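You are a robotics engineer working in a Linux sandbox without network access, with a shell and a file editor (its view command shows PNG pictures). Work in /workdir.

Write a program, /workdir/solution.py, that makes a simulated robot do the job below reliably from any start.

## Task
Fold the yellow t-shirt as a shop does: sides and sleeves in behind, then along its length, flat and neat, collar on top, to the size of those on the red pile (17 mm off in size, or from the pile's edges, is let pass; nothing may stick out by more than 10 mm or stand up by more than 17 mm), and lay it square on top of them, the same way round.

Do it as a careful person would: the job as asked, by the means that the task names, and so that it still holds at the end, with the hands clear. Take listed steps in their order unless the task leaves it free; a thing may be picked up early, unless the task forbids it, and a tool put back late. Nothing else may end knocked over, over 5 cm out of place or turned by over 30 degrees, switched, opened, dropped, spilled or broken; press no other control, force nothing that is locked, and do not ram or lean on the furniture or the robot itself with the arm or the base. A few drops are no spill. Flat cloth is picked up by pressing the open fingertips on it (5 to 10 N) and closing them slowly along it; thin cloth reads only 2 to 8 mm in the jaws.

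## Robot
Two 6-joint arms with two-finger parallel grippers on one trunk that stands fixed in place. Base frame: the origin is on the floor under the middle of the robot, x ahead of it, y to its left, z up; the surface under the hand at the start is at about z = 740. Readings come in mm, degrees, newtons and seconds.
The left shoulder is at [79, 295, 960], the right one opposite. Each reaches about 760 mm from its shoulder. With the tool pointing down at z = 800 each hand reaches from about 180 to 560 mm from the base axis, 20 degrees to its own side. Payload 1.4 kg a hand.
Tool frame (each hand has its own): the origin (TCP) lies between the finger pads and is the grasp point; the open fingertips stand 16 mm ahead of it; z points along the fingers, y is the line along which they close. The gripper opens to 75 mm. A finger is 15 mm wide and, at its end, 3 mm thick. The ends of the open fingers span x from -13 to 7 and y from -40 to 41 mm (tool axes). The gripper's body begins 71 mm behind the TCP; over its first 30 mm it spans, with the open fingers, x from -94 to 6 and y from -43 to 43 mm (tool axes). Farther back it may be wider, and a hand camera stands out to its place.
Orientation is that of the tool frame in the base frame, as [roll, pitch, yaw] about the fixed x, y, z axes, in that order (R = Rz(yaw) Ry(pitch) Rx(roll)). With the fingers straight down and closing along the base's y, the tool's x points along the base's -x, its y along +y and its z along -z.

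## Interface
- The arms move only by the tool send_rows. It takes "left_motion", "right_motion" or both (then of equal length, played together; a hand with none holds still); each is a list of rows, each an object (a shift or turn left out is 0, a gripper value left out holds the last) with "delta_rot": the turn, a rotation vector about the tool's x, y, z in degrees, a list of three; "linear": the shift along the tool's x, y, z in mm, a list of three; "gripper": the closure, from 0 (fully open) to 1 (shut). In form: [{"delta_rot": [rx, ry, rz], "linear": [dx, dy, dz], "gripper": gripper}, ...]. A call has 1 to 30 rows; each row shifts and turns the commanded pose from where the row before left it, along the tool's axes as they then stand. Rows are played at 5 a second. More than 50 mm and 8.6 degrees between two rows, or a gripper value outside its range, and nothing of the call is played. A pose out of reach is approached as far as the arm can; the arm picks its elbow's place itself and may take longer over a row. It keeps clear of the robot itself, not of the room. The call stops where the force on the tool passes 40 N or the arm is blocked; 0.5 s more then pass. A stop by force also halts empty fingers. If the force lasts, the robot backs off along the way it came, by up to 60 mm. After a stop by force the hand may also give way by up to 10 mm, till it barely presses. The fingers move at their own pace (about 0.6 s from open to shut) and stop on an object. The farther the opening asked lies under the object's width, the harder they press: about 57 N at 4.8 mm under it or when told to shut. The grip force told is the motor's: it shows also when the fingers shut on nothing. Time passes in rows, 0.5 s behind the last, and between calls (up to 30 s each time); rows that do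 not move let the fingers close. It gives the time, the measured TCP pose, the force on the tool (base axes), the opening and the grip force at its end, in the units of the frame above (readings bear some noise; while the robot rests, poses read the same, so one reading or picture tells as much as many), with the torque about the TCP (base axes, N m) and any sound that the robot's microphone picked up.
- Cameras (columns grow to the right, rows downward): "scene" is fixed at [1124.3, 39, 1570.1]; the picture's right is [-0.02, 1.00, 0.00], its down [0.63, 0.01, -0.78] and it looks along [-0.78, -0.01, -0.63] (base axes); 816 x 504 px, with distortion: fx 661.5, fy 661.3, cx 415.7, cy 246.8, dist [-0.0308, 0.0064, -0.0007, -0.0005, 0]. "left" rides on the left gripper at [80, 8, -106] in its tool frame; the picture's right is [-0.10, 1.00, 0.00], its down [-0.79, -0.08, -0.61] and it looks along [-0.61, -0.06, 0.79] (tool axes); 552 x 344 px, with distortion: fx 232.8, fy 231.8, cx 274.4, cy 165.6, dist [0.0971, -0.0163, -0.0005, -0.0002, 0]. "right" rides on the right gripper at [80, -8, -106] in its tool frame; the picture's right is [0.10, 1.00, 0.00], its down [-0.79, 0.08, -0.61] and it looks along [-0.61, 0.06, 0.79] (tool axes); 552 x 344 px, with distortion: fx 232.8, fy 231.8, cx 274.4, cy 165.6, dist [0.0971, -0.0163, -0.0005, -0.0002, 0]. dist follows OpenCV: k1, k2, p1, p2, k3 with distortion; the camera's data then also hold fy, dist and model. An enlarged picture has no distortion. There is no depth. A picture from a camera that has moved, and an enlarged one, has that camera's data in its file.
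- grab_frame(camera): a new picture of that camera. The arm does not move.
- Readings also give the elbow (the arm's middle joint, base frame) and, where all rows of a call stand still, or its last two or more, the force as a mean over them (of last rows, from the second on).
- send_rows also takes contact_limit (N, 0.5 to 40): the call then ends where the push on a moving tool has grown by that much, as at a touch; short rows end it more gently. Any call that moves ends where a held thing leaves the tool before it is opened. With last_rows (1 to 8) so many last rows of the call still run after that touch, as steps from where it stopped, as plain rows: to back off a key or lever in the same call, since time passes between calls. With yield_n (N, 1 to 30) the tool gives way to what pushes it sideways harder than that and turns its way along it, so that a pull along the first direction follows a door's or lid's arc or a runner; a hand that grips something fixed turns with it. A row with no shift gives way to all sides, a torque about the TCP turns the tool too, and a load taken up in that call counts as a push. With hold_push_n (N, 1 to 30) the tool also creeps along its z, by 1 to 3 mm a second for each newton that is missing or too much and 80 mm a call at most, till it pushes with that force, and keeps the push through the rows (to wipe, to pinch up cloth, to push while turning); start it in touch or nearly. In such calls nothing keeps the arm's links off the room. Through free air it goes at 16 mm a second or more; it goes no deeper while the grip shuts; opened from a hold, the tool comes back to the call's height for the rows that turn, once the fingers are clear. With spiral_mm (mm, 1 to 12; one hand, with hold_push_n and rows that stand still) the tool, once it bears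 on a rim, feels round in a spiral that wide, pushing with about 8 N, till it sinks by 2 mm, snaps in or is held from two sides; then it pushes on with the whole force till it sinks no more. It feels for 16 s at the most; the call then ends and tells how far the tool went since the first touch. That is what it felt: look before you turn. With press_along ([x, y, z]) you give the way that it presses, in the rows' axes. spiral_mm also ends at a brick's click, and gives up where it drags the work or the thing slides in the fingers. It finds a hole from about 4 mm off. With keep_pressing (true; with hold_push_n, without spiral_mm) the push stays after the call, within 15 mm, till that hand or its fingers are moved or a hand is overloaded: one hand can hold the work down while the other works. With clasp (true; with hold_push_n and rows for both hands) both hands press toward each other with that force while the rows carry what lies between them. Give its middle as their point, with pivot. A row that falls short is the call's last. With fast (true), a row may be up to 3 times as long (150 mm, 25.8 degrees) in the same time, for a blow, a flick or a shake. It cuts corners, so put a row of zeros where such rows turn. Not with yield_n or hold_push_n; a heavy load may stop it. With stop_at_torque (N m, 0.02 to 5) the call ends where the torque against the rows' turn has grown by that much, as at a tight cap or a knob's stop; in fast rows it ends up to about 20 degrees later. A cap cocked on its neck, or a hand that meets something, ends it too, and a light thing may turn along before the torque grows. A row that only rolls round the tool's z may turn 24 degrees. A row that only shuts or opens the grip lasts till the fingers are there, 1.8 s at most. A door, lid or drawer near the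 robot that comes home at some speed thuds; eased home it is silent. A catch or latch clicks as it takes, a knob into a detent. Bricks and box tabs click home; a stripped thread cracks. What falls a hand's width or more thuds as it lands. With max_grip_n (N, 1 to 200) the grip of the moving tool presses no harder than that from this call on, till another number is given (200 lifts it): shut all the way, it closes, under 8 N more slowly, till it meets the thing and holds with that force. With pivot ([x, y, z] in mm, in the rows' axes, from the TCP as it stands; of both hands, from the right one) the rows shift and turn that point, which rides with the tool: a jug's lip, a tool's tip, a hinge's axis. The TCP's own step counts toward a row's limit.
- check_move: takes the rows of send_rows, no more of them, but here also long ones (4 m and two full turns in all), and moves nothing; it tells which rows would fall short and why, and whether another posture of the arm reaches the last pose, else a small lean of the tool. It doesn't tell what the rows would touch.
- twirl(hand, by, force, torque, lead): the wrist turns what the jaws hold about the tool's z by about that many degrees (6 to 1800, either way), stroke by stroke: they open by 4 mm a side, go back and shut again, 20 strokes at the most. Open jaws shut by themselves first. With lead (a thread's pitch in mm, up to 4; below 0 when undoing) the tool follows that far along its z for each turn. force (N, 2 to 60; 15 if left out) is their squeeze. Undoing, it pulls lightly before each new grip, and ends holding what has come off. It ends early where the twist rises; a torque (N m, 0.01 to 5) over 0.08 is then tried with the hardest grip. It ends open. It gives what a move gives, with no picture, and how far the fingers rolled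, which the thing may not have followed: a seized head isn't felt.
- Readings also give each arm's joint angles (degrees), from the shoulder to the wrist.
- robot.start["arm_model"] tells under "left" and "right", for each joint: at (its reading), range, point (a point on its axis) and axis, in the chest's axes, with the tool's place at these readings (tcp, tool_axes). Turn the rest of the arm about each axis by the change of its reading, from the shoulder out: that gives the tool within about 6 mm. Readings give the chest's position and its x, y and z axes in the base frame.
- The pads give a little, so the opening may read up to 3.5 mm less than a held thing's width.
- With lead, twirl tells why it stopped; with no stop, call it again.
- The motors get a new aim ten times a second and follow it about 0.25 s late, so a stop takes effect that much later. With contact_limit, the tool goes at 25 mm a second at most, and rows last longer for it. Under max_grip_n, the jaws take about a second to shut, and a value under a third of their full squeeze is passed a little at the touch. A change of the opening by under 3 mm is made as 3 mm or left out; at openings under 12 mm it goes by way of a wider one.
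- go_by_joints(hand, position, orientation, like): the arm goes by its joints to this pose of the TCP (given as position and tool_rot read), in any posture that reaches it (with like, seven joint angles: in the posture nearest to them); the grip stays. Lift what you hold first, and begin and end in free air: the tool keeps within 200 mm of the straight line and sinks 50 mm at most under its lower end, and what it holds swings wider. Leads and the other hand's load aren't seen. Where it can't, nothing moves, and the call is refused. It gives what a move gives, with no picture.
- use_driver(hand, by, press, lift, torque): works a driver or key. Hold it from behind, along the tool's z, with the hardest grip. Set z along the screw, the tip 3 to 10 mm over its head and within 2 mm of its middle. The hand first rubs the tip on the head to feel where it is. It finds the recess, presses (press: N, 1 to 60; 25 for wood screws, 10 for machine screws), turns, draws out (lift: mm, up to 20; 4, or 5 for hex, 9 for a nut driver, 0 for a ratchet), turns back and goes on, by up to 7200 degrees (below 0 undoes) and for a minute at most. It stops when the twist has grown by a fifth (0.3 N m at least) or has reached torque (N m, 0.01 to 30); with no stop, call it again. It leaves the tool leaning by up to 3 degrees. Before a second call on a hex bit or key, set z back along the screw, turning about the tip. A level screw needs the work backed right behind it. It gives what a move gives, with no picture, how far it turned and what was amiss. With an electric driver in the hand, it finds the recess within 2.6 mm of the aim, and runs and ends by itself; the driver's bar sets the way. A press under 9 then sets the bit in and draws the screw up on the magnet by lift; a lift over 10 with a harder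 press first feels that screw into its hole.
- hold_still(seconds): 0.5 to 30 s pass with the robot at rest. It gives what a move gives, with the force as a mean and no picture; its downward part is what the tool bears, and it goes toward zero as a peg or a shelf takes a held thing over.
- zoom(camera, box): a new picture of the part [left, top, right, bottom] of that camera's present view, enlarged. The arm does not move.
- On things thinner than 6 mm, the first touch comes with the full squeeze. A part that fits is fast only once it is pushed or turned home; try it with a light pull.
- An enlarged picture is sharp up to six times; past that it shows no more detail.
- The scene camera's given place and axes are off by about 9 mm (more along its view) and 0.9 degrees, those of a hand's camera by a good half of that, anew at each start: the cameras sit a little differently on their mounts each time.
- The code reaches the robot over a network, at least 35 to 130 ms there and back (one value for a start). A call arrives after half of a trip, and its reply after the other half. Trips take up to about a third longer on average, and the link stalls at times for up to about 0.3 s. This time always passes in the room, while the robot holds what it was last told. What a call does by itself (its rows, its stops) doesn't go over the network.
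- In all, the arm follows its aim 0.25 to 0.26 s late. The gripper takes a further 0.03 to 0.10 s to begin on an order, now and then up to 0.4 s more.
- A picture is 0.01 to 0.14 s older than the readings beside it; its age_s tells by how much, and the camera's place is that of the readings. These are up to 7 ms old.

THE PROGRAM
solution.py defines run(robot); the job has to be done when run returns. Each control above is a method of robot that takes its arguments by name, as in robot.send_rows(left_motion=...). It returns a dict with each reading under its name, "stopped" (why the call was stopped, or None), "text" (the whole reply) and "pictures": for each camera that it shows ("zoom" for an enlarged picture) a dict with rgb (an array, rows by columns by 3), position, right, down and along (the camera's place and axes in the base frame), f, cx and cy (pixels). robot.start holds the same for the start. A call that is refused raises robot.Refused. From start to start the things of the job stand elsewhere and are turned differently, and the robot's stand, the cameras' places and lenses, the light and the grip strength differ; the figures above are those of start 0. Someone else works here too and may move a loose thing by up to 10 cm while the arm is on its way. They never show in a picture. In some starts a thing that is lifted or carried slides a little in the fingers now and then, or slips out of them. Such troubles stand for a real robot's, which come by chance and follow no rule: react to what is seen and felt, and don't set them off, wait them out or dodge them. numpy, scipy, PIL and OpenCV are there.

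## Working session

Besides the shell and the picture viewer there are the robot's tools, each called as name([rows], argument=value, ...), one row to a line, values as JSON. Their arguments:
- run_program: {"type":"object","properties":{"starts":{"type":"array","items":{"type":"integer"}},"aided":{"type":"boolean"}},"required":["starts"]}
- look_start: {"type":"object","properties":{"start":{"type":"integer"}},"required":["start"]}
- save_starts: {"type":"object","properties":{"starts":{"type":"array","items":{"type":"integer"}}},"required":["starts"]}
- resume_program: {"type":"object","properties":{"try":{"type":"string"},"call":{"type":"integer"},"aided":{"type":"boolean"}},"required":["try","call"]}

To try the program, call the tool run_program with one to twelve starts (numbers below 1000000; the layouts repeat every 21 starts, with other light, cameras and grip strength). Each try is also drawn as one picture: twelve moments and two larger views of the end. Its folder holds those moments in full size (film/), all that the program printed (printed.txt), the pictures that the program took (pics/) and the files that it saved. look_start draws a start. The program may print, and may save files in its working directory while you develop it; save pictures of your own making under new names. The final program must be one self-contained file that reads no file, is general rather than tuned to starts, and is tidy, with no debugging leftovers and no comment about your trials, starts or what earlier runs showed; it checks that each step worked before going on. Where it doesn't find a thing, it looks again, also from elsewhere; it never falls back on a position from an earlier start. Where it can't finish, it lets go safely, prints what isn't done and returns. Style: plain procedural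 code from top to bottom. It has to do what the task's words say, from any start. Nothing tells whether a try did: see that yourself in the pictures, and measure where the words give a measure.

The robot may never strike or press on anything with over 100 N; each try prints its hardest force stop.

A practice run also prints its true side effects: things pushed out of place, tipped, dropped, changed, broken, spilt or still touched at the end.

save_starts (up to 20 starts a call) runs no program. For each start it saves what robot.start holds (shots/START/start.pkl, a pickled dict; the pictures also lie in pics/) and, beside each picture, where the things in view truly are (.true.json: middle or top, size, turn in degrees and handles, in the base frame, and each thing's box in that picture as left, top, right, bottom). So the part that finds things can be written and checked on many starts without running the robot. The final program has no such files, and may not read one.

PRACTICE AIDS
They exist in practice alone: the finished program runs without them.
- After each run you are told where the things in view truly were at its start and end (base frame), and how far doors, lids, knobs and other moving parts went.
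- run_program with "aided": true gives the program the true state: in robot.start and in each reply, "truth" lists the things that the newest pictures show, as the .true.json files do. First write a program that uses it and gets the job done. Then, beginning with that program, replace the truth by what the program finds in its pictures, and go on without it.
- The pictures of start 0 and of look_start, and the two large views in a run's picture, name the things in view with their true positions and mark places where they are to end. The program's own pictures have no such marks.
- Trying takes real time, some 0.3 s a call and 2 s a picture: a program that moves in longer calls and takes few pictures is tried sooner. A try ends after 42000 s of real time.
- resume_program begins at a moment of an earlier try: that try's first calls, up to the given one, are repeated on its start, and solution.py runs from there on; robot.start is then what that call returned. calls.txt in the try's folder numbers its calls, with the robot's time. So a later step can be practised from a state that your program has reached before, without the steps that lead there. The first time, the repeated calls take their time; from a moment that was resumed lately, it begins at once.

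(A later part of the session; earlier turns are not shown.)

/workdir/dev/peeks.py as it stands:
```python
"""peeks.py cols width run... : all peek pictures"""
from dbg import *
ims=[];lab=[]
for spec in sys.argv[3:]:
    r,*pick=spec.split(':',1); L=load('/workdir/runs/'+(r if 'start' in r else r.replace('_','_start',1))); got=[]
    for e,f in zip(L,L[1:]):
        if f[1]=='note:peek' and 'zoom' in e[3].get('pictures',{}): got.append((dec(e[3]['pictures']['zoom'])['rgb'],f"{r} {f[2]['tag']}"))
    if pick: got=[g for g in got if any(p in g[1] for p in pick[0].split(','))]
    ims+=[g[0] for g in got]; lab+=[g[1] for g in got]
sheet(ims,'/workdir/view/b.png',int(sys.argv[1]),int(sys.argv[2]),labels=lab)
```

```bash
cd /workdir/dev; grep -hv "^  #\|trim\|^  *$" ../runs/02[45]_start2/printed.txt | cut -c1-180 | head -70; ./py show2.py 024 "length,tow,draw" cols=4 res=0.8; cp ../view/a.png ../view/c.png; ./py show2.py 025 "length,tow,draw" cols=4 res=0.8; ./py -c "
import cv2,numpy as np
cv2.imwrite('/workdir/view/a.png',np.vstack([cv2.imread('/workdir/view/c.png'),cv2.imread('/workdir/view/a.png')]))"
```

```text
wall start 09:52:07
grips [[-36.9  74.6]
 [-29.6 -77.1]]
MOVE length strain 0.8 cost 0.0  right [324.  -44.  741.1]->[692.   -3.2 767.9] jaws [-173.7 -172.9] lean [10.  48.4] left [300.  106.  743.9]->[682.5 148.4 767.9] jaws [6.3 1.4] l
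   got right [ 0.3 -1.7  0.8] w4.0 left [3.8 3.1 0.5] w2.5 
   laid right [-0.4  1.   1.9] w3.2 left [-3.7  0.7 -0.3] w2.5 
LOOK #14 after length t=4min area 34912 views 5 {'centre': [621.0, 67.0, 756.0], 'top_z': 798.0} 
FOLDED [625.2  64.7   9.1] [213.5 179.1] out 3.8 in -27.2 ('neck', array([45.9, -3. ]))
grip [-87.  -72.7]
MOVE tow strain 13.2 cost 0.0  right [556.  -20.  743.9]->[ 381.  -327.7  796. ] jaws [59.  40.7] lean [35. 15.] {'grip': array([-87. , -72.7]), 'bend': array([ 693.7, -235.1]), 'c
   got right [0.9 4.8 0.5] w4.0 
   at 10 [ 523.2 -282.1  844.7] [ 0.2 -0.5 -3.6] twist 9.5 w 3.6 [([582.0, -232.0, 777.0], -6.5), ([426.0, -261.0, 771.0], -92.0), ([425.0, -260.0, 750.0], -95.0)]
   at 12 [ 435.7 -309.7  870.2] [ 3.1 -1.3 -1.8] twist -8.6 w 3.6 [([511.0, -267.0, 804.0], -15.8), ([426.0, -261.0, 771.0], -92.0), ([425.0, -260.0, 750.0], -95.0)]
   at 16 [ 388.3 -325.9  799.5] [ 5.3 -2.6  3.6] twist -15.1 w 3.6 [([485.0, -279.0, 793.0], -11.9), ([426.0, -261.0, 771.0], -92.0), ([425.0, -260.0, 750.0], -95.0)]
LOOK #33 after tow t=16min area 31504 views 5 {'centre': [485.0, -279.0, 793.0], 'top_z': 826.0} []
FOLDED [ 479.6 -277.9  350.3] [185.1 178.9] out 14.7 in -19.4 ('neck', array([82.6, -6.4]))
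ON PILE [ 57.4 -17.8] turn -8.0 [185.1 178.9]
draw [-87.2  30.9] [-80.   2.] swing 9.6 left 8.2
/workdir/dev/lib.py:1910: RuntimeWarning: invalid value encountered in arccos
  print('MOVE',DEV.last,'strain %.1f'%move.strain,'cost %.1f'%getattr(move,'cost',0),getattr(move,'lay',getattr(move,'goal','')),*[f"{h} {t[0]}->{t[1]} jaws {bearing(T[:,:,1])} lea
MOVE draw strain 0.2 cost 0.0  right [ 418.  -236.   783.2]->[ 339.5 -220.6  796. ] jaws [158.3 166.3] lean [10. nan] 
   got right [ 5.7 -0.6  3.6] w6.8 
   laid right [ 9.2 -2.2  0.3] w6.5 
LOOK #45 after draw t=19min area 36872 views 5 {'centre': [432.0, -261.0, 796.0], 'top_z': 826.0} [[426.0, -261.0, 771.0], [425.0, -260.0, 750.0]]
FOLDED [ 437.9 -262.3  358.7] [213.  179.8] out 7.6 in -17.6 ('neck', array([93.2, -1.6]))
ON PILE [15.2 -3.5] turn 0.4 [213.  179.8]
[{'name': 'folded red t-shirt', 'centre': [426.0, -261.0, 771.0], 'size': [189.0, 229.0, 21.0], 'yaw': -92.0, 'tilt': 0, 'foot_top_z': [761.0, 782.0]}, {'name': 'folded red t-shirt
cpu 7.062489719 10:10:56
wall start 10:11:57
grips [[-22.7  38.9]
 [-20.1 -46. ]]
MOVE length strain 1.1 cost 0.0  right [306.  -10.  743.9]->[702.1  33.9 767.9] jaws [-173.7 -175.7] lean [35. 62.] left [294.   74.  744.4]->[695.4 118.5 767.9] jaws [6.3 1.8] lea
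   got right [-2.2 -5.9 -2. ] w2.2 left [2.  2.  0.1] w4.0 
   laid right [ 0.1 -4.5 -0.5] w1.8 left [-4.   2.1  1.2] w1.8 
LOOK #14 after length t=3min area 37004 views 5 {'centre': [609.0, 62.0, 756.0], 'top_z': 796.0} 
FOLDED [617.2  60.7   7. ] [216.6 183.9] out 2.8 in -27.4 ('neck', array([90.3,  7.3]))
grip [-94.5 -72.1]
MOVE tow strain 17.0 cost 0.0  right [536.  -22.  743.2]->[ 373.8 -326.4  796. ] jaws [54.4 40.9] lean [28. 15.] {'grip': array([-94.5, -72.1]), 'bend': array([ 711.8, -251.7]), 'c
   got right [3.4 6.8 2. ] w8.3 
   at 12 [ 516.  -287.9  848.1] [ 1.   2.  -1.9] twist 6.8 w 4.0 [([584.0, -242.0, 781.0], -5.4), ([426.0, -261.0, 771.0], -92.0), ([425.0, -260.0, 750.0], -95.0)]
   at 14 [ 433.7 -308.5  870.7] [ 4.7  0.5 -1.3] twist -7.9 w 4.0 [([511.0, -273.0, 805.0], -20.6), ([417.0, -263.0, 771.0], -94.0), ([424.0, -260.0, 750.0], -95.0)]
   at 18 [ 384.2 -322.1  799.7] [ 5.7 -1.7  3.8] twist -10.9 w 4.0 [([479.0, -280.0, 797.0], -14.2), ([417.0, -263.0, 771.0], -94.0), ([424.0, -260.0, 750.0], -95.0)]
LOOK #33 after tow t=9min area 29172 views 5 {'centre': [480.0, -279.0, 796.0], 'top_z': 830.0} []
FOLDED [ 480.7 -278.   353.4] [214.3 174. ] out 7.4 in -45.1 ('neck', array([ 92.8, -16.4]))
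ON PILE [ 58.4 -18. ] turn -4.9 [214.3 174. ]
draw [-64.1  19.4] [-64.   8.] swing 4.6 left 1.0
/workdir/dev/lib.py:1910: RuntimeWarning: invalid value encountered in arccos
  print('MOVE',DEV.last,'strain %.1f'%move.strain,'cost %.1f'%getattr(move,'cost',0),getattr(move,'lay',getattr(move,'goal','')),*[f"{h} {t[0]}->{t[1]} jaws {bearing(T[:,:,1])} lea
MOVE draw strain 0.4 cost 0.0  right [ 424.  -252.   783.2]->[ 361.3 -236.7  796. ] jaws [163.1 162.2] lean [10. nan] 
   got right [ 7.3 -0.2  5.2] w3.6 
   laid right [13.8 -0.9  0.9] w3.6 
LOOK #46 after draw t=12min area 33020 views 5 {'centre': [440.0, -263.0, 799.0], 'top_z': 834.0} [[417.0, -263.0, 771.0], [424.0, -260.0, 750.0]]
FOLDED [ 443.6 -261.3  359. ] [211.3 178.4] out 8.5 in -35.2 ('neck', array([98.6, -9.9]))
ON PILE [20.9 -2.4] turn 0.6 [211.3 178.4]
[{'name': 'folded red t-shirt', 'centre': [417.0, -263.0, 771.0], 'size': [189.0, 229.0, 21.0], 'yaw': -94.0, 'tilt': 0, 'foot_top_z': [761.0, 782.0]}, {'name': 'folded red t-shirt
cpu 6.185920019 10:24:00
```

View /workdir/view/a.png

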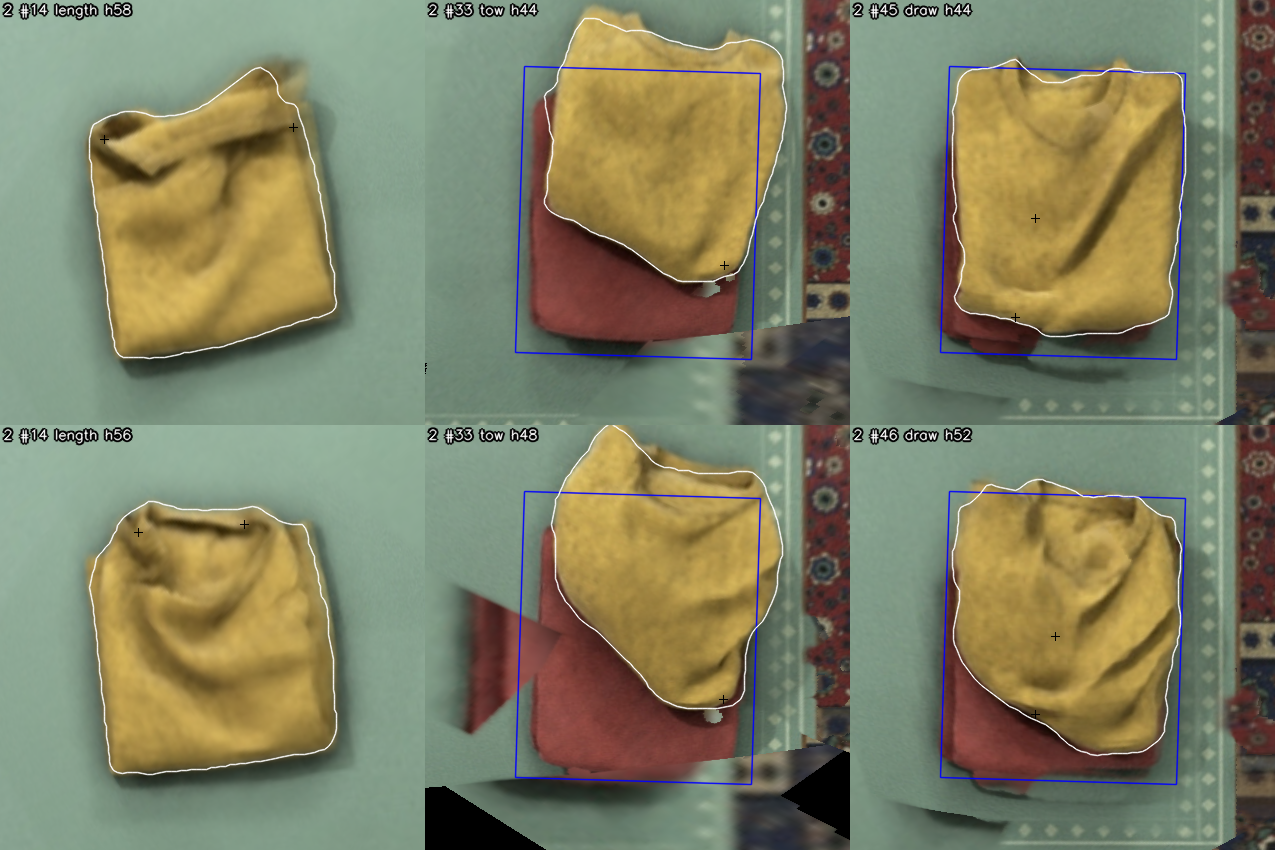

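```bash
cd /workdir/runs; for s in 1 2 5 6 7 8 10 12; do echo == $s; grep -v "^  #" 017_start$s/printed.txt | grep -B3 -A7 "^MOVE tow" | grep "^MOVE tow\|got\|laid\|ON PILE\|^FOLDED\|^PILE" | sed 's/np.float64//g; s/array//g; s/\([0-9]\.[0-9]\)[0-9]*/\1/g' | cut -c1-250; done; cd ../dev; ./py peeks.py 4 440 017_2:tow 017_5:tow 017_6:tow 017_7:tow 017_8:tow 017_10:tow 017_12:tow 024_2:12
```

```text
== 1
FOLDED [ 303.8   13.9 -178.3] [208.3 189.4] out 2.7 in -24.1 ('neck', ([ 32.4, -13.1]))
PILE [ 485.  -370.5  340.1] [222.3 183. ] [([493.0, -376.0, 771.0], -109.0), ([491.0, -370.0, 750.0], -112.0)]
MOVE tow strain 32.2 cost 0.0  right [350.   94.  740.4]->[ 415.7 -425.5  796.4] jaws [-120.    40.7] lean [ 0. 15.] {'grip': ([-48.6, -78.7]), 'bend': ([ 797.3, -318.4]), 'cost': (31.8), 'skew': (102.7), 'err': (2.2)}
   got right [-7.2 -5.6  2.4] w4.2 
   laid right [13.7  1.2  6. ] w3.8 
FOLDED [ 529.1 -393.3  335.7] [184.2 213.7] out 12.9 in -49.6 ('neck', ([101.9, -53.4]))
== 2
FOLDED [623.1  62.1  10.2] [203.1 181. ] out 5.2 in -18.9 ('neck', ([38.7,  1.1]))
PILE [ 423.5 -259.2  358.4] [217.8 179.4] [([426.0, -261.0, 771.0], -92.0)]
MOVE tow strain 1.7 cost 0.0  right [588.  -22.  743.9]->[ 374.1 -331.   795.9] jaws [77.3 69. ] lean [35.  0.] {'grip': ([-49.5, -76.5]), 'bend': ([565.8, -67.3]), 'cost': (1.2), 'skew': (3.4), 'err': (0.5)}
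   got right [-2.9  5.6  0.2] w4.0 
   laid right [0.9 9.7 3.9] w4.0 
FOLDED [ 428.8 -235.6  369.6] [227.8 187.6] out 8.2 in -20.0 ('neck', ([106.3,  16. ]))
== 5
FOLDED [627.1 -32.3 354.7] [218.2 178.5] out 6.1 in -22.5 ('neck', ([92.9, -7.1]))
PILE [ 520.8 -507.4    9.4] [216.6 180.4] [([522.0, -508.0, 771.0], -80.0), ([522.0, -499.0, 750.0], -82.0)]
MOVE tow strain 3.3 cost 0.0  right [ 570.  -104.   743.5]->[ 485.4 -587.6  796.2] jaws [51.4 69.8] lean [28. 30.] {'grip': ([-50.2, -76.7]), 'bend': ([ 626. , -327.2]), 'cost': (2.8), 'skew': (-52.6), 'err': (0.7)}
   got right [1.8 4.6 3.4] w4.0 
   laid right [3.4 7.4 4.3] w3.6 
FOLDED [ 516.7 -481.    27.2] [210.9 189.8] out 4.6 in -16.1 ('neck', ([ 88.1, -24. ]))
ON PILE [ 0.3 26.7] turn 17.8 size [210.9 189.8] off 63.5
== 6
FOLDED [683.8   5.5   1.8] [243.7 177.2] out 5.0 in -22.0 ('neck', ([105.7,  13.2]))
PILE [ 402.8 -261.6    3.2] [217.8 179.6] [([405.0, -262.0, 771.0], -87.0)]
MOVE tow strain 2.8 cost 0.0  left [584.  -72.  744.4]->[ 308.  -339.   795.9] jaws [37.8 33.2] lean [40. 62.] {'grip': ([-102.2,  -74.3]), 'bend': ([ 558.1, -145.8]), 'cost': (2.0), 'skew': (-32.8), 'err': (0.6)}
   got left [1.9 5.1 2.2] w4.3 
   laid left [6.9 8.6 4.1] w3.8 
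FOLDED [ 394.2 -253.    15.3] [240.9 188. ] out 3.5 in -10.4 ('neck', ([115.9,  -3.7]))
== 7
FOLDED [615.  -18.1   7.7] [214.5 184.4] out 7.9 in -17.9 ('neck', ([ 98.2, -20.3]))
PILE [ 451.5 -356.9  358.3] [218.9 180.2] []
MOVE tow strain 2.4 cost 0.0  right [578.  -98.  743.6]->[ 404.2 -426.4  796.3] jaws [65.1 54.9] lean [28. 15.] {'grip': ([-47.4, -74.2]), 'bend': ([ 589.6, -195.6]), 'cost': (1.8), 'skew': (-31.6), 'err': (0.7)}
   got right [6.3 6.3 1.1] w4.1 
   laid right [10.2  5.   2.4] w3.9 
FOLDED [ 465.6 -334.4  370.1] [209.1 211.7] out 17.9 in -29.3 ('neck', ([ 86.7, -34.4]))
ON PILE [13.5 22.9] turn 11.8 size [209.1 211.7] off 46.5
== 8
FOLDED [618.   77.6 357.2] [215.3 187.6] out 6.4 in -31.0 ('neck', ([ 62.9, -17.5]))
PILE [ 502.  -255.4   18.7] [215.  181.5] []
MOVE tow strain 2.9 cost 0.0  right [566.   0. 744.]->[ 482.9 -342.7  796. ] jaws [66.2 84.3] lean [35. 15.] {'grip': ([-48.2, -80. ]), 'bend': ([513.9, -58.4]), 'cost': (2.1), 'skew': (7.8), 'err': (-0.3)}
   got right [-3.4  4.9  1.5] w4.2 
   laid right [-5.9  6.7  3.6] w3.8 
FOLDED [ 467.8 -222.9   47.9] [215.6 193.5] out 17.3 in -22.1 ('neck', ([ 96.8, -17.8]))
ON PILE [-21.9  41.8] turn 29.1 size [215.6 193.5] off 106.5
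== 10
FOLDED [584.   38.9  21.5] [201.7 189.3] out 4.8 in -23.3 ('neck', ([ 36. , -25.9]))
PILE [ 395.1 -306.    14.6] [215.2 183.1] [([399.0, -309.0, 771.0], -76.0), ([397.0, -300.0, 750.0], -78.0)]
MOVE tow strain 1.3 cost 0.0  right [538.  -66.  742.6]->[ 338.9 -401.1  796.2] jaws [66.3 54.6] lean [20.  0.] {'grip': ([-81.2, -80.7]), 'bend': ([528.2, -99.6]), 'cost': (0.9), 'skew': (-7.3), 'err': (-0.0)}
   got right [0.8 4.6 0.6] w4.0 
   laid right [4.6 6.2 1.9] w4.0 
== 12
FOLDED [591.3   5.1  25.7] [196.5 189.6] out 6.2 in -8.5 ('neck', ([ 44. , -27.9]))
PILE [ 461.4 -399.4    8.7] [217.3 185.1] []
MOVE tow strain 1.5 cost 0.0  right [582.  -90.  742.5]->[ 426.4 -484.   796.1] jaws [84.4 66.8] lean [20.  24.5] {'grip': ([-49.6, -81.7]), 'bend': ([ 562.7, -198.9]), 'cost': (1.2), 'skew': (4.4), 'err': (0.1)}
   got right [-3.1  6.   0.2] w6.7 
   laid right [0.5 7.9 2.1] w6.3 
FOLDED [ 473.9 -386.    13.1] [215.1 193.6] out 2.2 in -20.3 ('neck', ([ 95.1, -24.3]))
ON PILE [14.4 11.4] turn 4.4 size [215.1 193.6] off 22.1
```

View /workdir/view/b.png

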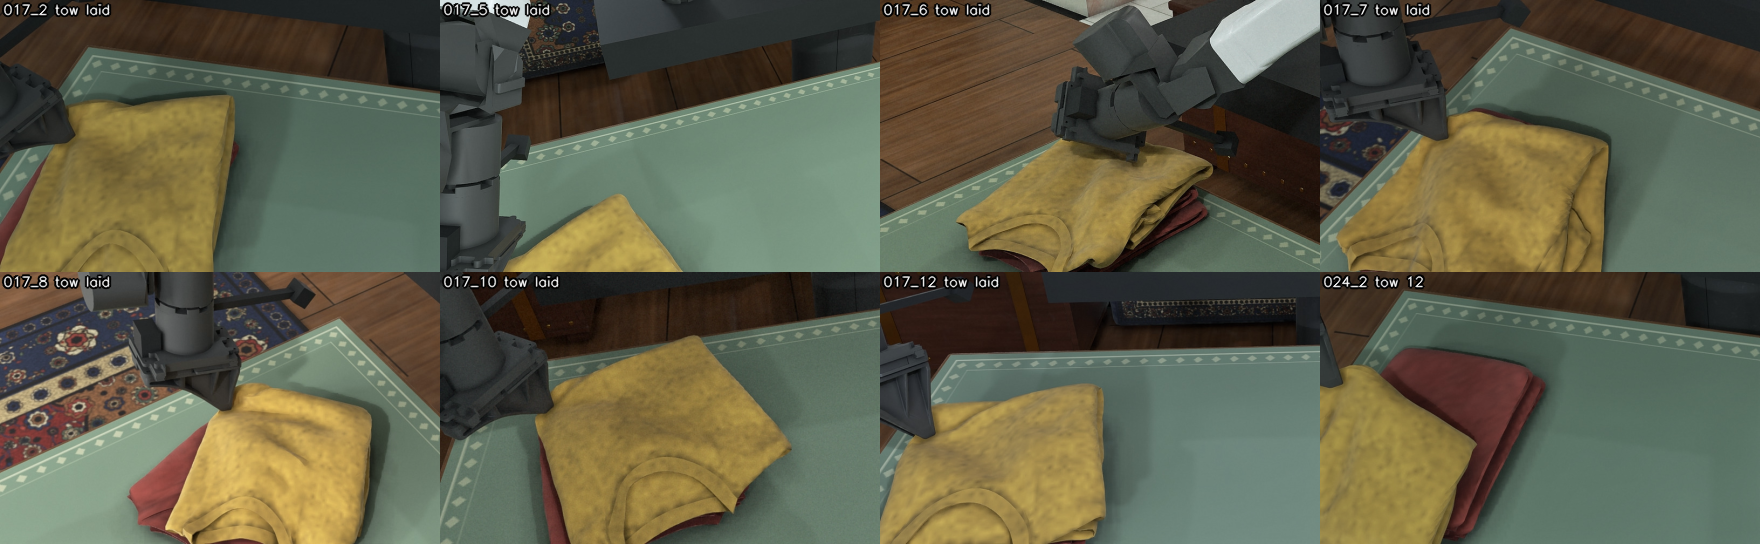

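```bash
cd /workdir; ls; ls dev dev/parts; wc -l dev/parts/*; ls tries 2>/dev/null | tail -5
```

```text
dev
pics
runs
shots
solution.py
start0
view
dev:
__pycache__
both.sh
build.py
cal0.py
cal1.py
cal2.py
collars.pkl
dbg.py
ex.py
ex2.py
hooks.py
kin.py
layouts.pkl
lib.py
mk16.py
mkset.py
mock.py
mot0.py
neckR.pkl
parts
parts_old1
parts_old2
parts_old3
peeks.py
py
rec.py
set016.pkl
setA.pkl
sets.py
sheet.py
show.py
show2.py
summ.py
t_carry.py
t_close.py
t_col.py
t_cuff.py
t_drag.py
t_face.py
t_face2.py
t_feas.py
t_fric.py
t_gap.py
t_held.py
t_lay.py
t_layouts.py
t_match.py
t_neck.py
t_neck2.py
t_new.py
t_pile.py
t_plan.py
t_pose.py
t_rec.py
t_rep.py
t_scene.py
t_set.py
t_track.py
t_x3.py
t_x4.py
t_x5.py
t_x6.py
v.py
vis0.py
x1.py
x2.py
x3.py
x4.py
x5.py
x6.py

dev/parts:
p0_head.py
p1_arm.py
p2_sight.py
p2z_shape.py
p3_hands.py
p4_spread.py
p5_fold.py
p6_pile.py
p7_run.py
  109 dev/parts/p0_head.py
  215 dev/parts/p1_arm.py
  390 dev/parts/p2_sight.py
  195 dev/parts/p2z_shape.py
  391 dev/parts/p3_hands.py
  212 dev/parts/p4_spread.py
  208 dev/parts/p5_fold.py
  111 dev/parts/p6_pile.py
   23 dev/parts/p7_run.py
 1854 total
```

```bash
cd /workdir/dev; cat parts/p0_head.py parts/p1_arm.py
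```

```text
"""Spread a crumpled yellow t-shirt, fold it as a shop does and lay it on the red pile.

Lengths are in mm and angles in degrees; places are in the robot's base frame.
"""
import itertools
from types import SimpleNamespace

import cv2
import numpy as np
from scipy import ndimage
from scipy.optimize import least_squares, minimize
from scipy.spatial import cKDTree
from scipy.spatial.transform import Rotation

HANDS = ("left", "right")
SIDE = {"left": 1, "right": -1}
OTHER = {"left": "right", "right": "left"}
TABLE_HEIGHT = 740.0


class GiveUp(Exception):
    """A step could not be done; the text says which."""


class Spoilt(GiveUp):
    """The shirt doesn't lie as it should, and has to be spread out afresh."""


# ---------------------------------------------------------------- geometry

def turn(axis, degrees):
    """Rotation matrices about x, y or z (axis 0, 1 or 2)."""
    a = np.radians(np.asarray(degrees, float))
    i, j = (axis + 1) % 3, (axis + 2) % 3
    m = np.zeros(a.shape + (3, 3))
    m[..., axis, axis] = 1
    m[..., i, i] = m[..., j, j] = np.cos(a)
    m[..., j, i] = np.sin(a)
    m[..., i, j] = -np.sin(a)
    return m


def twist(vector):
    return Rotation.from_rotvec(vector, degrees=True).as_matrix()


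def length(v):
    return np.linalg.norm(v, axis=-1)


def unit(v):
    return v / np.maximum(length(v), 1e-9)[..., None]


def bearing(v):
    return np.degrees(np.arctan2(v[..., 1], v[..., 0]))


def heading(degrees):
    a = np.radians(degrees)
    return np.stack([np.cos(a), np.sin(a)], -1)


def wrap(degrees, period=360):
    return (degrees + period / 2) % period - period / 2


def at_height(xy, z):
    xy = np.asarray(xy, float)
    return np.stack(np.broadcast_arrays(xy[..., 0], xy[..., 1], z), -1)


def to_table(pose, points):
    """Points given in a flat frame (x, y, turn), as places on the table."""
    return np.asarray(points, float) @ turn(2, pose[2])[:2, :2].T + pose[:2]


def from_table(pose, points):
    return (np.asarray(points, float) - pose[:2]) @ turn(2, pose[2])[:2, :2]


def placed(poses, points):
    """Points given in each of many flat frames, as places on the table."""
    points = np.asarray(points, float)
    along = heading(poses[:, None, 2])
    return poses[:, None, :2] + along * points[:, :1] + along[..., ::-1] * [-1, 1] * points[:, 1:]


def moved(poses, x, y=0.0, degrees=0.0):
    """One or many flat frames, shifted along their own axes and then turned."""
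    along = heading(poses[..., 2])
    return at_height(poses[..., :2] + x * along + y * along[..., ::-1] * [-1, 1], poses[..., 2] + degrees)


def mirrored(point):
    return np.array([point, point], float) * [[1, 1], [1, -1]]


def corners_of(size):
    return np.asarray(size) / 2 * [[1, 1], [-1, 1], [-1, -1], [1, -1]]


def between(a, b, count):
    """So many even steps from a, left out, to b."""
    return np.linspace(a, b, max(int(np.ceil(count)), 1) + 1)[1:]


def disk(radius):
    return cv2.getStructuringElement(cv2.MORPH_ELLIPSE, (2 * radius + 1, 2 * radius + 1))
# ---------------------------------------------------------------- the arms

JOINT_LOW = np.array([-148.0, -88, 24, -88, 20, -118])
JOINT_HIGH = np.array([173.0, 118, 175, 88, 160, 118])
STIFFNESS = np.array([80.0, 80, 80, 10, 10, 10])         # N m per radian
UPPER_ARM, FOREARM, FOREARM_CRANK, WRIST = 264.0, 252.3, 13.76, 73.8
WRIST_TO_TIP = np.array([47.0, 0, 182.5])                # tool axes; the tip is midway between the fingertips
TIP_TO_TCP = np.array([-3.0, 0, -16])
FULL_OPENING = 75.0
PLATFORM = np.array([[-60.0, -420, 833], [180, 420, 893]])
# Balls that cover a gripper and its camera: place from the tip in tool axes, and radius.
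HAND_BALLS = np.array([[77.0, 0, -122, 20], [30, 0, -140, 16], [-47, 0, -135, 34], [-12, 30, -98, 16],
                       [-12, -30, -98, 16], [-82, 30, -98, 16], [-82, -30, -98, 16], [-18, 0, -55, 18]])
BALL_RADII = np.r_[[40.0, 40, 52, 40, 40, 42, 40, 36], HAND_BALLS[:, 3]]
PARKED = np.array([-55.0, -15, 95, 75, 90, 0])


def arm_model(hand, errors):
    """An arm with these errors: of its joints (offset, sag, play), of its camera and of its root."""
    offset, sag, play, camera_shift, camera_turn, shift, tilt = np.split(errors, [6, 12, 18, 21, 24, 27])
    return SimpleNamespace(side=SIDE[hand], root=[60, 300 * SIDE[hand], 960] + shift, upright=twist(np.r_[tilt, 0]),
                           offset=offset, sag=sag, play=play, camera_shift=camera_shift, camera_turn=camera_turn)


AS_TOLD = {hand: arm_model(hand, np.zeros(29)) for hand in HANDS}


def arm_chain(arm, q):
    """For joint angles: a point on each joint's axis, the axes, the tip's place and the tool's axes."""
    q, s = np.moveaxis(np.asarray(q, float), -1, 0), arm.side
    plane = arm.upright @ turn(2, -s * q[0])
    shoulder = arm.root + 20 * plane[..., 0]
    elbow = shoulder + UPPER_ARM * (plane @ turn(1, q[1]))[..., 2]
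    knuckle = elbow + FOREARM * (plane @ turn(1, q[1] + q[2] - FOREARM_CRANK))[..., 2]
    pitched = plane @ turn(1, q[1] + q[2] + q[3])
    wrist = knuckle + WRIST * pitched[..., 2]
    tool = pitched @ turn(0, -s * (q[4] - 90)) @ turn(2, -s * q[5])
    points = np.stack([shoulder - 20 * plane[..., 0], shoulder, elbow, knuckle, wrist, wrist], -2)
    axes = np.stack([-s * plane[..., 2]] + 3 * [plane[..., 1]] + [-s * pitched[..., 0], -s * tool[..., 2]], -2)
    return points, axes, wrist + tool @ WRIST_TO_TIP, tool


def tip_pose(arm, q):
    return arm_chain(arm, q)[2:]


def joints_for(arm, tip, tool):
    """Joint angles for a pose; beyond the arm's reach the elbow comes out straight, outside its range."""
    s = arm.side
    wrist = (tip - tool @ WRIST_TO_TIP - arm.root) @ arm.upright
    swing = bearing(wrist)
    m = turn(2, -swing) @ (arm.upright.T @ tool)
    pitch = (np.arctan2(m[..., 0, 2], m[..., 2, 2]) + 1) % (2 * np.pi) - 1
    out = length(wrist[..., :2]) - 20 - WRIST * np.sin(pitch)
    up = wrist[..., 2] - WRIST * np.cos(pitch)
    bend = np.arccos(np.clip((out ** 2 + up ** 2 - UPPER_ARM ** 2 - FOREARM ** 2) / (2 * UPPER_ARM * FOREARM), -1, 1))
    shoulder = np.degrees(np.arctan2(out, up) - np.arctan2(FOREARM * np.sin(bend), UPPER_ARM + FOREARM * np.cos(bend)))
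    elbow = np.degrees(bend) + FOREARM_CRANK
    return np.stack([-s * swing, shoulder, elbow, np.degrees(pitch) - shoulder - elbow,
                     90 + s * np.degrees(np.arcsin(np.clip(m[..., 1, 2], -1, 1))),
                     -s * np.degrees(np.arctan2(m[..., 1, 0], m[..., 1, 1]))], -1)


def pointing_down(yaw, lean=0.0, roll=0.0):
    """Tool axes with the fingers down and leaning toward yaw; with no roll the jaws close across that way."""
    return turn(2, yaw) @ turn(1, 180 - np.asarray(lean, float)) @ turn(2, roll)


def joint_room(arm, q):
    return np.minimum(q - arm.offset - JOINT_LOW, JOINT_HIGH - q + arm.offset).min(-1)


def arm_balls(arm, q):
    points, axes, tip, tool = arm_chain(arm, q)
    _, shoulder, elbow, knuckle, wrist, _ = np.moveaxis(points, -2, 0)
    links = [(2 * shoulder + elbow) / 3, (shoulder + 2 * elbow) / 3, elbow, (2 * elbow + knuckle) / 3,
             (elbow + 2 * knuckle) / 3, knuckle, wrist + 60 * arm.side * axes[..., 4, :], wrist]
    return np.concatenate([np.stack(links, -2), tip[..., None, :] + HAND_BALLS[:, :3] @ np.swapaxes(tool, -1, -2)], -2)


def room_around(balls, floor):
    """Least gap from an arm to the robot's platform and to the level `floor`."""
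    outside = np.maximum(np.maximum(PLATFORM[0] - balls, balls - PLATFORM[1]), 0)
    return (np.minimum(length(outside) - 14, balls[..., 2] - floor) - BALL_RADII)[..., 2:].min(-1)


def room_between(balls, others):
    squares = (balls ** 2).sum(-1)[..., None] + (others ** 2).sum(-1)[..., None, :] - 2 * balls @ np.swapaxes(others, -1, -2)
    return (np.sqrt(np.abs(squares)) - BALL_RADII[:, None] - BALL_RADII).min((-1, -2))


def weight_torques(arm, q):
    """Torque of the arm's own weight about each joint, N m."""
    points, axes, _, tool = arm_chain(arm, q)
    _, shoulder, elbow, knuckle, wrist, _ = np.moveaxis(points, -2, 0)
    masses = [(1.4, (shoulder + elbow) / 2), (0.95, (elbow + knuckle) / 2), (0.46, 0.2 * knuckle + 0.8 * wrist),
              (0.38, wrist), (0.7, wrist + tool @ [5, 0, 80])]
    return sum((np.cross(place[..., None, :] - points, [0, 0, -0.00981 * mass]) * axes).sum(-1) * (np.arange(6) <= link)
               for link, (mass, place) in enumerate(masses, 1))


def joint_error(arm, torques):
    """How far the joints truly stand from their readings."""
    return arm.offset + arm.sag * torques + arm.play * np.tanh(torques / 0.05)


def pushing(arm, q, force):
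    """The joint aim with which the soft arm, held at q, pushes its tip with this force."""
    points, axes, tip, _ = arm_chain(arm, q)
    return q + np.degrees((np.cross(tip[..., None, :] - points, force) * axes).sum(-1) / 1000 / STIFFNESS)


def as_read(arm, q):
    return q - joint_error(arm, weight_torques(arm, q))


def as_true(arm, q):
    return q + joint_error(arm, weight_torques(arm, q))


def read_joints(reply, hand):
    tool = Rotation.from_euler("xyz", reply[hand + "_tool_rot"], degrees=True).as_matrix()
    return joints_for(AS_TOLD[hand], reply[hand + "_position"] - tool @ TIP_TO_TCP, tool)


def joints_now(bot, hand):
    return as_true(bot.arms[hand], read_joints(bot.reply, hand))


def joints_aimed(bot, hand):
    return as_true(bot.arms[hand], bot.aim[hand])


def tip_now(bot, hand):
    return tip_pose(bot.arms[hand], joints_now(bot, hand))[0]


def row_steps(hand, path):
    """Shifts and turns of the TCP, in its own axes, along a path of joint angles."""
    tip, tool = tip_pose(AS_TOLD[hand], path)
    back = np.swapaxes(tool[:-1], 1, 2)
    shifts = (back @ np.diff(tip + tool @ TIP_TO_TCP, axis=0)[..., None])[..., 0]
    return shifts, Rotation.from_matrix(back @ tool[1:]).as_rotvec(degrees=True)


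def play(bot, paths, openings=(), speed=220.0):
    """Move the hands together through true joint angles, with an opening (or None) for each step.

    Steps too long for one row at this speed (mm a second, one for all steps or for each) are divided.
    Tells whether the move ran to its end.
    """
    count = max(len(path) for path in paths.values())
    paths = {hand: np.vstack([bot.aim[hand], as_read(bot.arms[hand], np.array(path))])[np.minimum(np.arange(count + 1), len(path))]
             for hand, path in paths.items()}
    parts = np.ones(count, int)
    for hand, path in paths.items():
        beyond_reach = np.maximum(JOINT_LOW[2] - path[1:, 2:3], 0)
        path[1:] = np.clip(path[1:] + beyond_reach * [0, -0.5, 1, -0.5, 0, 0], JOINT_LOW, JOINT_HIGH - 1.5)
        shifts, turns = row_steps(hand, path)
        parts = np.maximum(parts, np.ceil(np.maximum(5 * length(shifts) / speed, length(turns) / 17) - 0.1).astype(int))
    rows = {}
    for hand, path in paths.items():
        fine = np.vstack([path[:1]] + [between(a, b, n) for a, b, n in zip(path, path[1:], parts)])
        rows[hand] = [{"linear": s.tolist(), "delta_rot": t.tolist()} for s, t in zip(*row_steps(hand, fine))]
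        for index, opening in zip(np.cumsum(parts) - parts, openings):
            if opening is not None:
                rows[hand][index]["gripper"] = float(1 - opening / FULL_OPENING)
        bot.aim[hand] = path[-1]
    fast = any(length(row["linear"]) > 49.9 or length(row["delta_rot"]) > 8.55 for hand in rows for row in rows[hand])
    for first in range(0, parts.sum(), 30):
        bot.reply = bot.robot.send_rows(**{hand + "_motion": rows[hand][first:first + 30] for hand in rows}, fast=bool(fast))
        if bot.reply["stopped"] or "out of reach" in bot.reply["text"]:
            for hand in rows:
                bot.aim[hand] = read_joints(bot.reply, hand)
                bot.aim_lost.add(hand)
            return False
    return True


def shortfall(gaps):
    """By how much the gaps along each way (the last axis) get smaller than nothing and than they are at its ends."""
    return np.maximum(np.minimum(np.minimum(gaps[..., 0], gaps[..., -1]), 0)[..., None] - gaps, 0).max(-1)


def travel(bot, goals, opening=None):
    """Bring hands through free air to these joint angles, by a way on which the arms meet nothing."""
    ways, balls, costs = {}, {}, {}
    for hand, arm in bot.arms.items():
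        start = joints_aimed(bot, hand)
        goal = goals.get(hand, start)
        detours = np.random.default_rng(0).normal([0, -10, 0, 0, 0, 0], [22, 18, 18, 20, 15, 10], (150, 6))
        vias = np.vstack([(start + goal) / 2, start, goal, (start + goal) / 2 + detours, start + detours[:40], goal + detours[:40]])
        vias = np.clip(vias, JOINT_LOW + 4, JOINT_HIGH - 4) if hand in goals else start[None]
        q = np.swapaxes(np.concatenate([np.linspace(start, vias, 9), between(vias, goal, 8)]), 0, 1)
        own = arm_balls(arm, q)
        cost = (shortfall(room_around(own, bot.table_z + 60) - 5) + shortfall(tip_pose(arm, q)[0][..., 2] - bot.table_z - 130)
                + (np.diff(q, axis=1) ** 2).sum((1, 2)) / 500)
        kept = np.unique(np.r_[np.argsort(cost)[:90:3], np.arange(min(len(q), 3))])
        ways[hand], balls[hand], costs[hand] = q[kept], own[kept], cost[kept]
    total = costs["left"][:, None] + costs["right"] + shortfall(room_between(balls["left"][:, None], balls["right"]) - 28)
    best = dict(zip(HANDS, np.unravel_index(total.argmin(), total.shape)))
    return play(bot, {hand: ways[hand][best[hand], [4, 8, 12, 16]] for hand in goals}, [opening], 480)


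def regain_aim(bot):
    """After a move that was cut short the commanded pose is unknown: command a known one."""
    for hand in sorted(bot.aim_lost):
        tip, tool = tip_pose(AS_TOLD[hand], bot.aim[hand])
        try:
            bot.reply = bot.robot.go_by_joints(hand=hand, position=(tip + tool @ TIP_TO_TCP).tolist(),
                                               orientation=Rotation.from_matrix(tool).as_euler("xyz", degrees=True).tolist(),
                                               like=bot.reply[hand + "_joint angles"])
            bot.aim_lost.discard(hand)
        except bot.robot.Refused:
            bot.aim[hand] = read_joints(bot.reply, hand)
```

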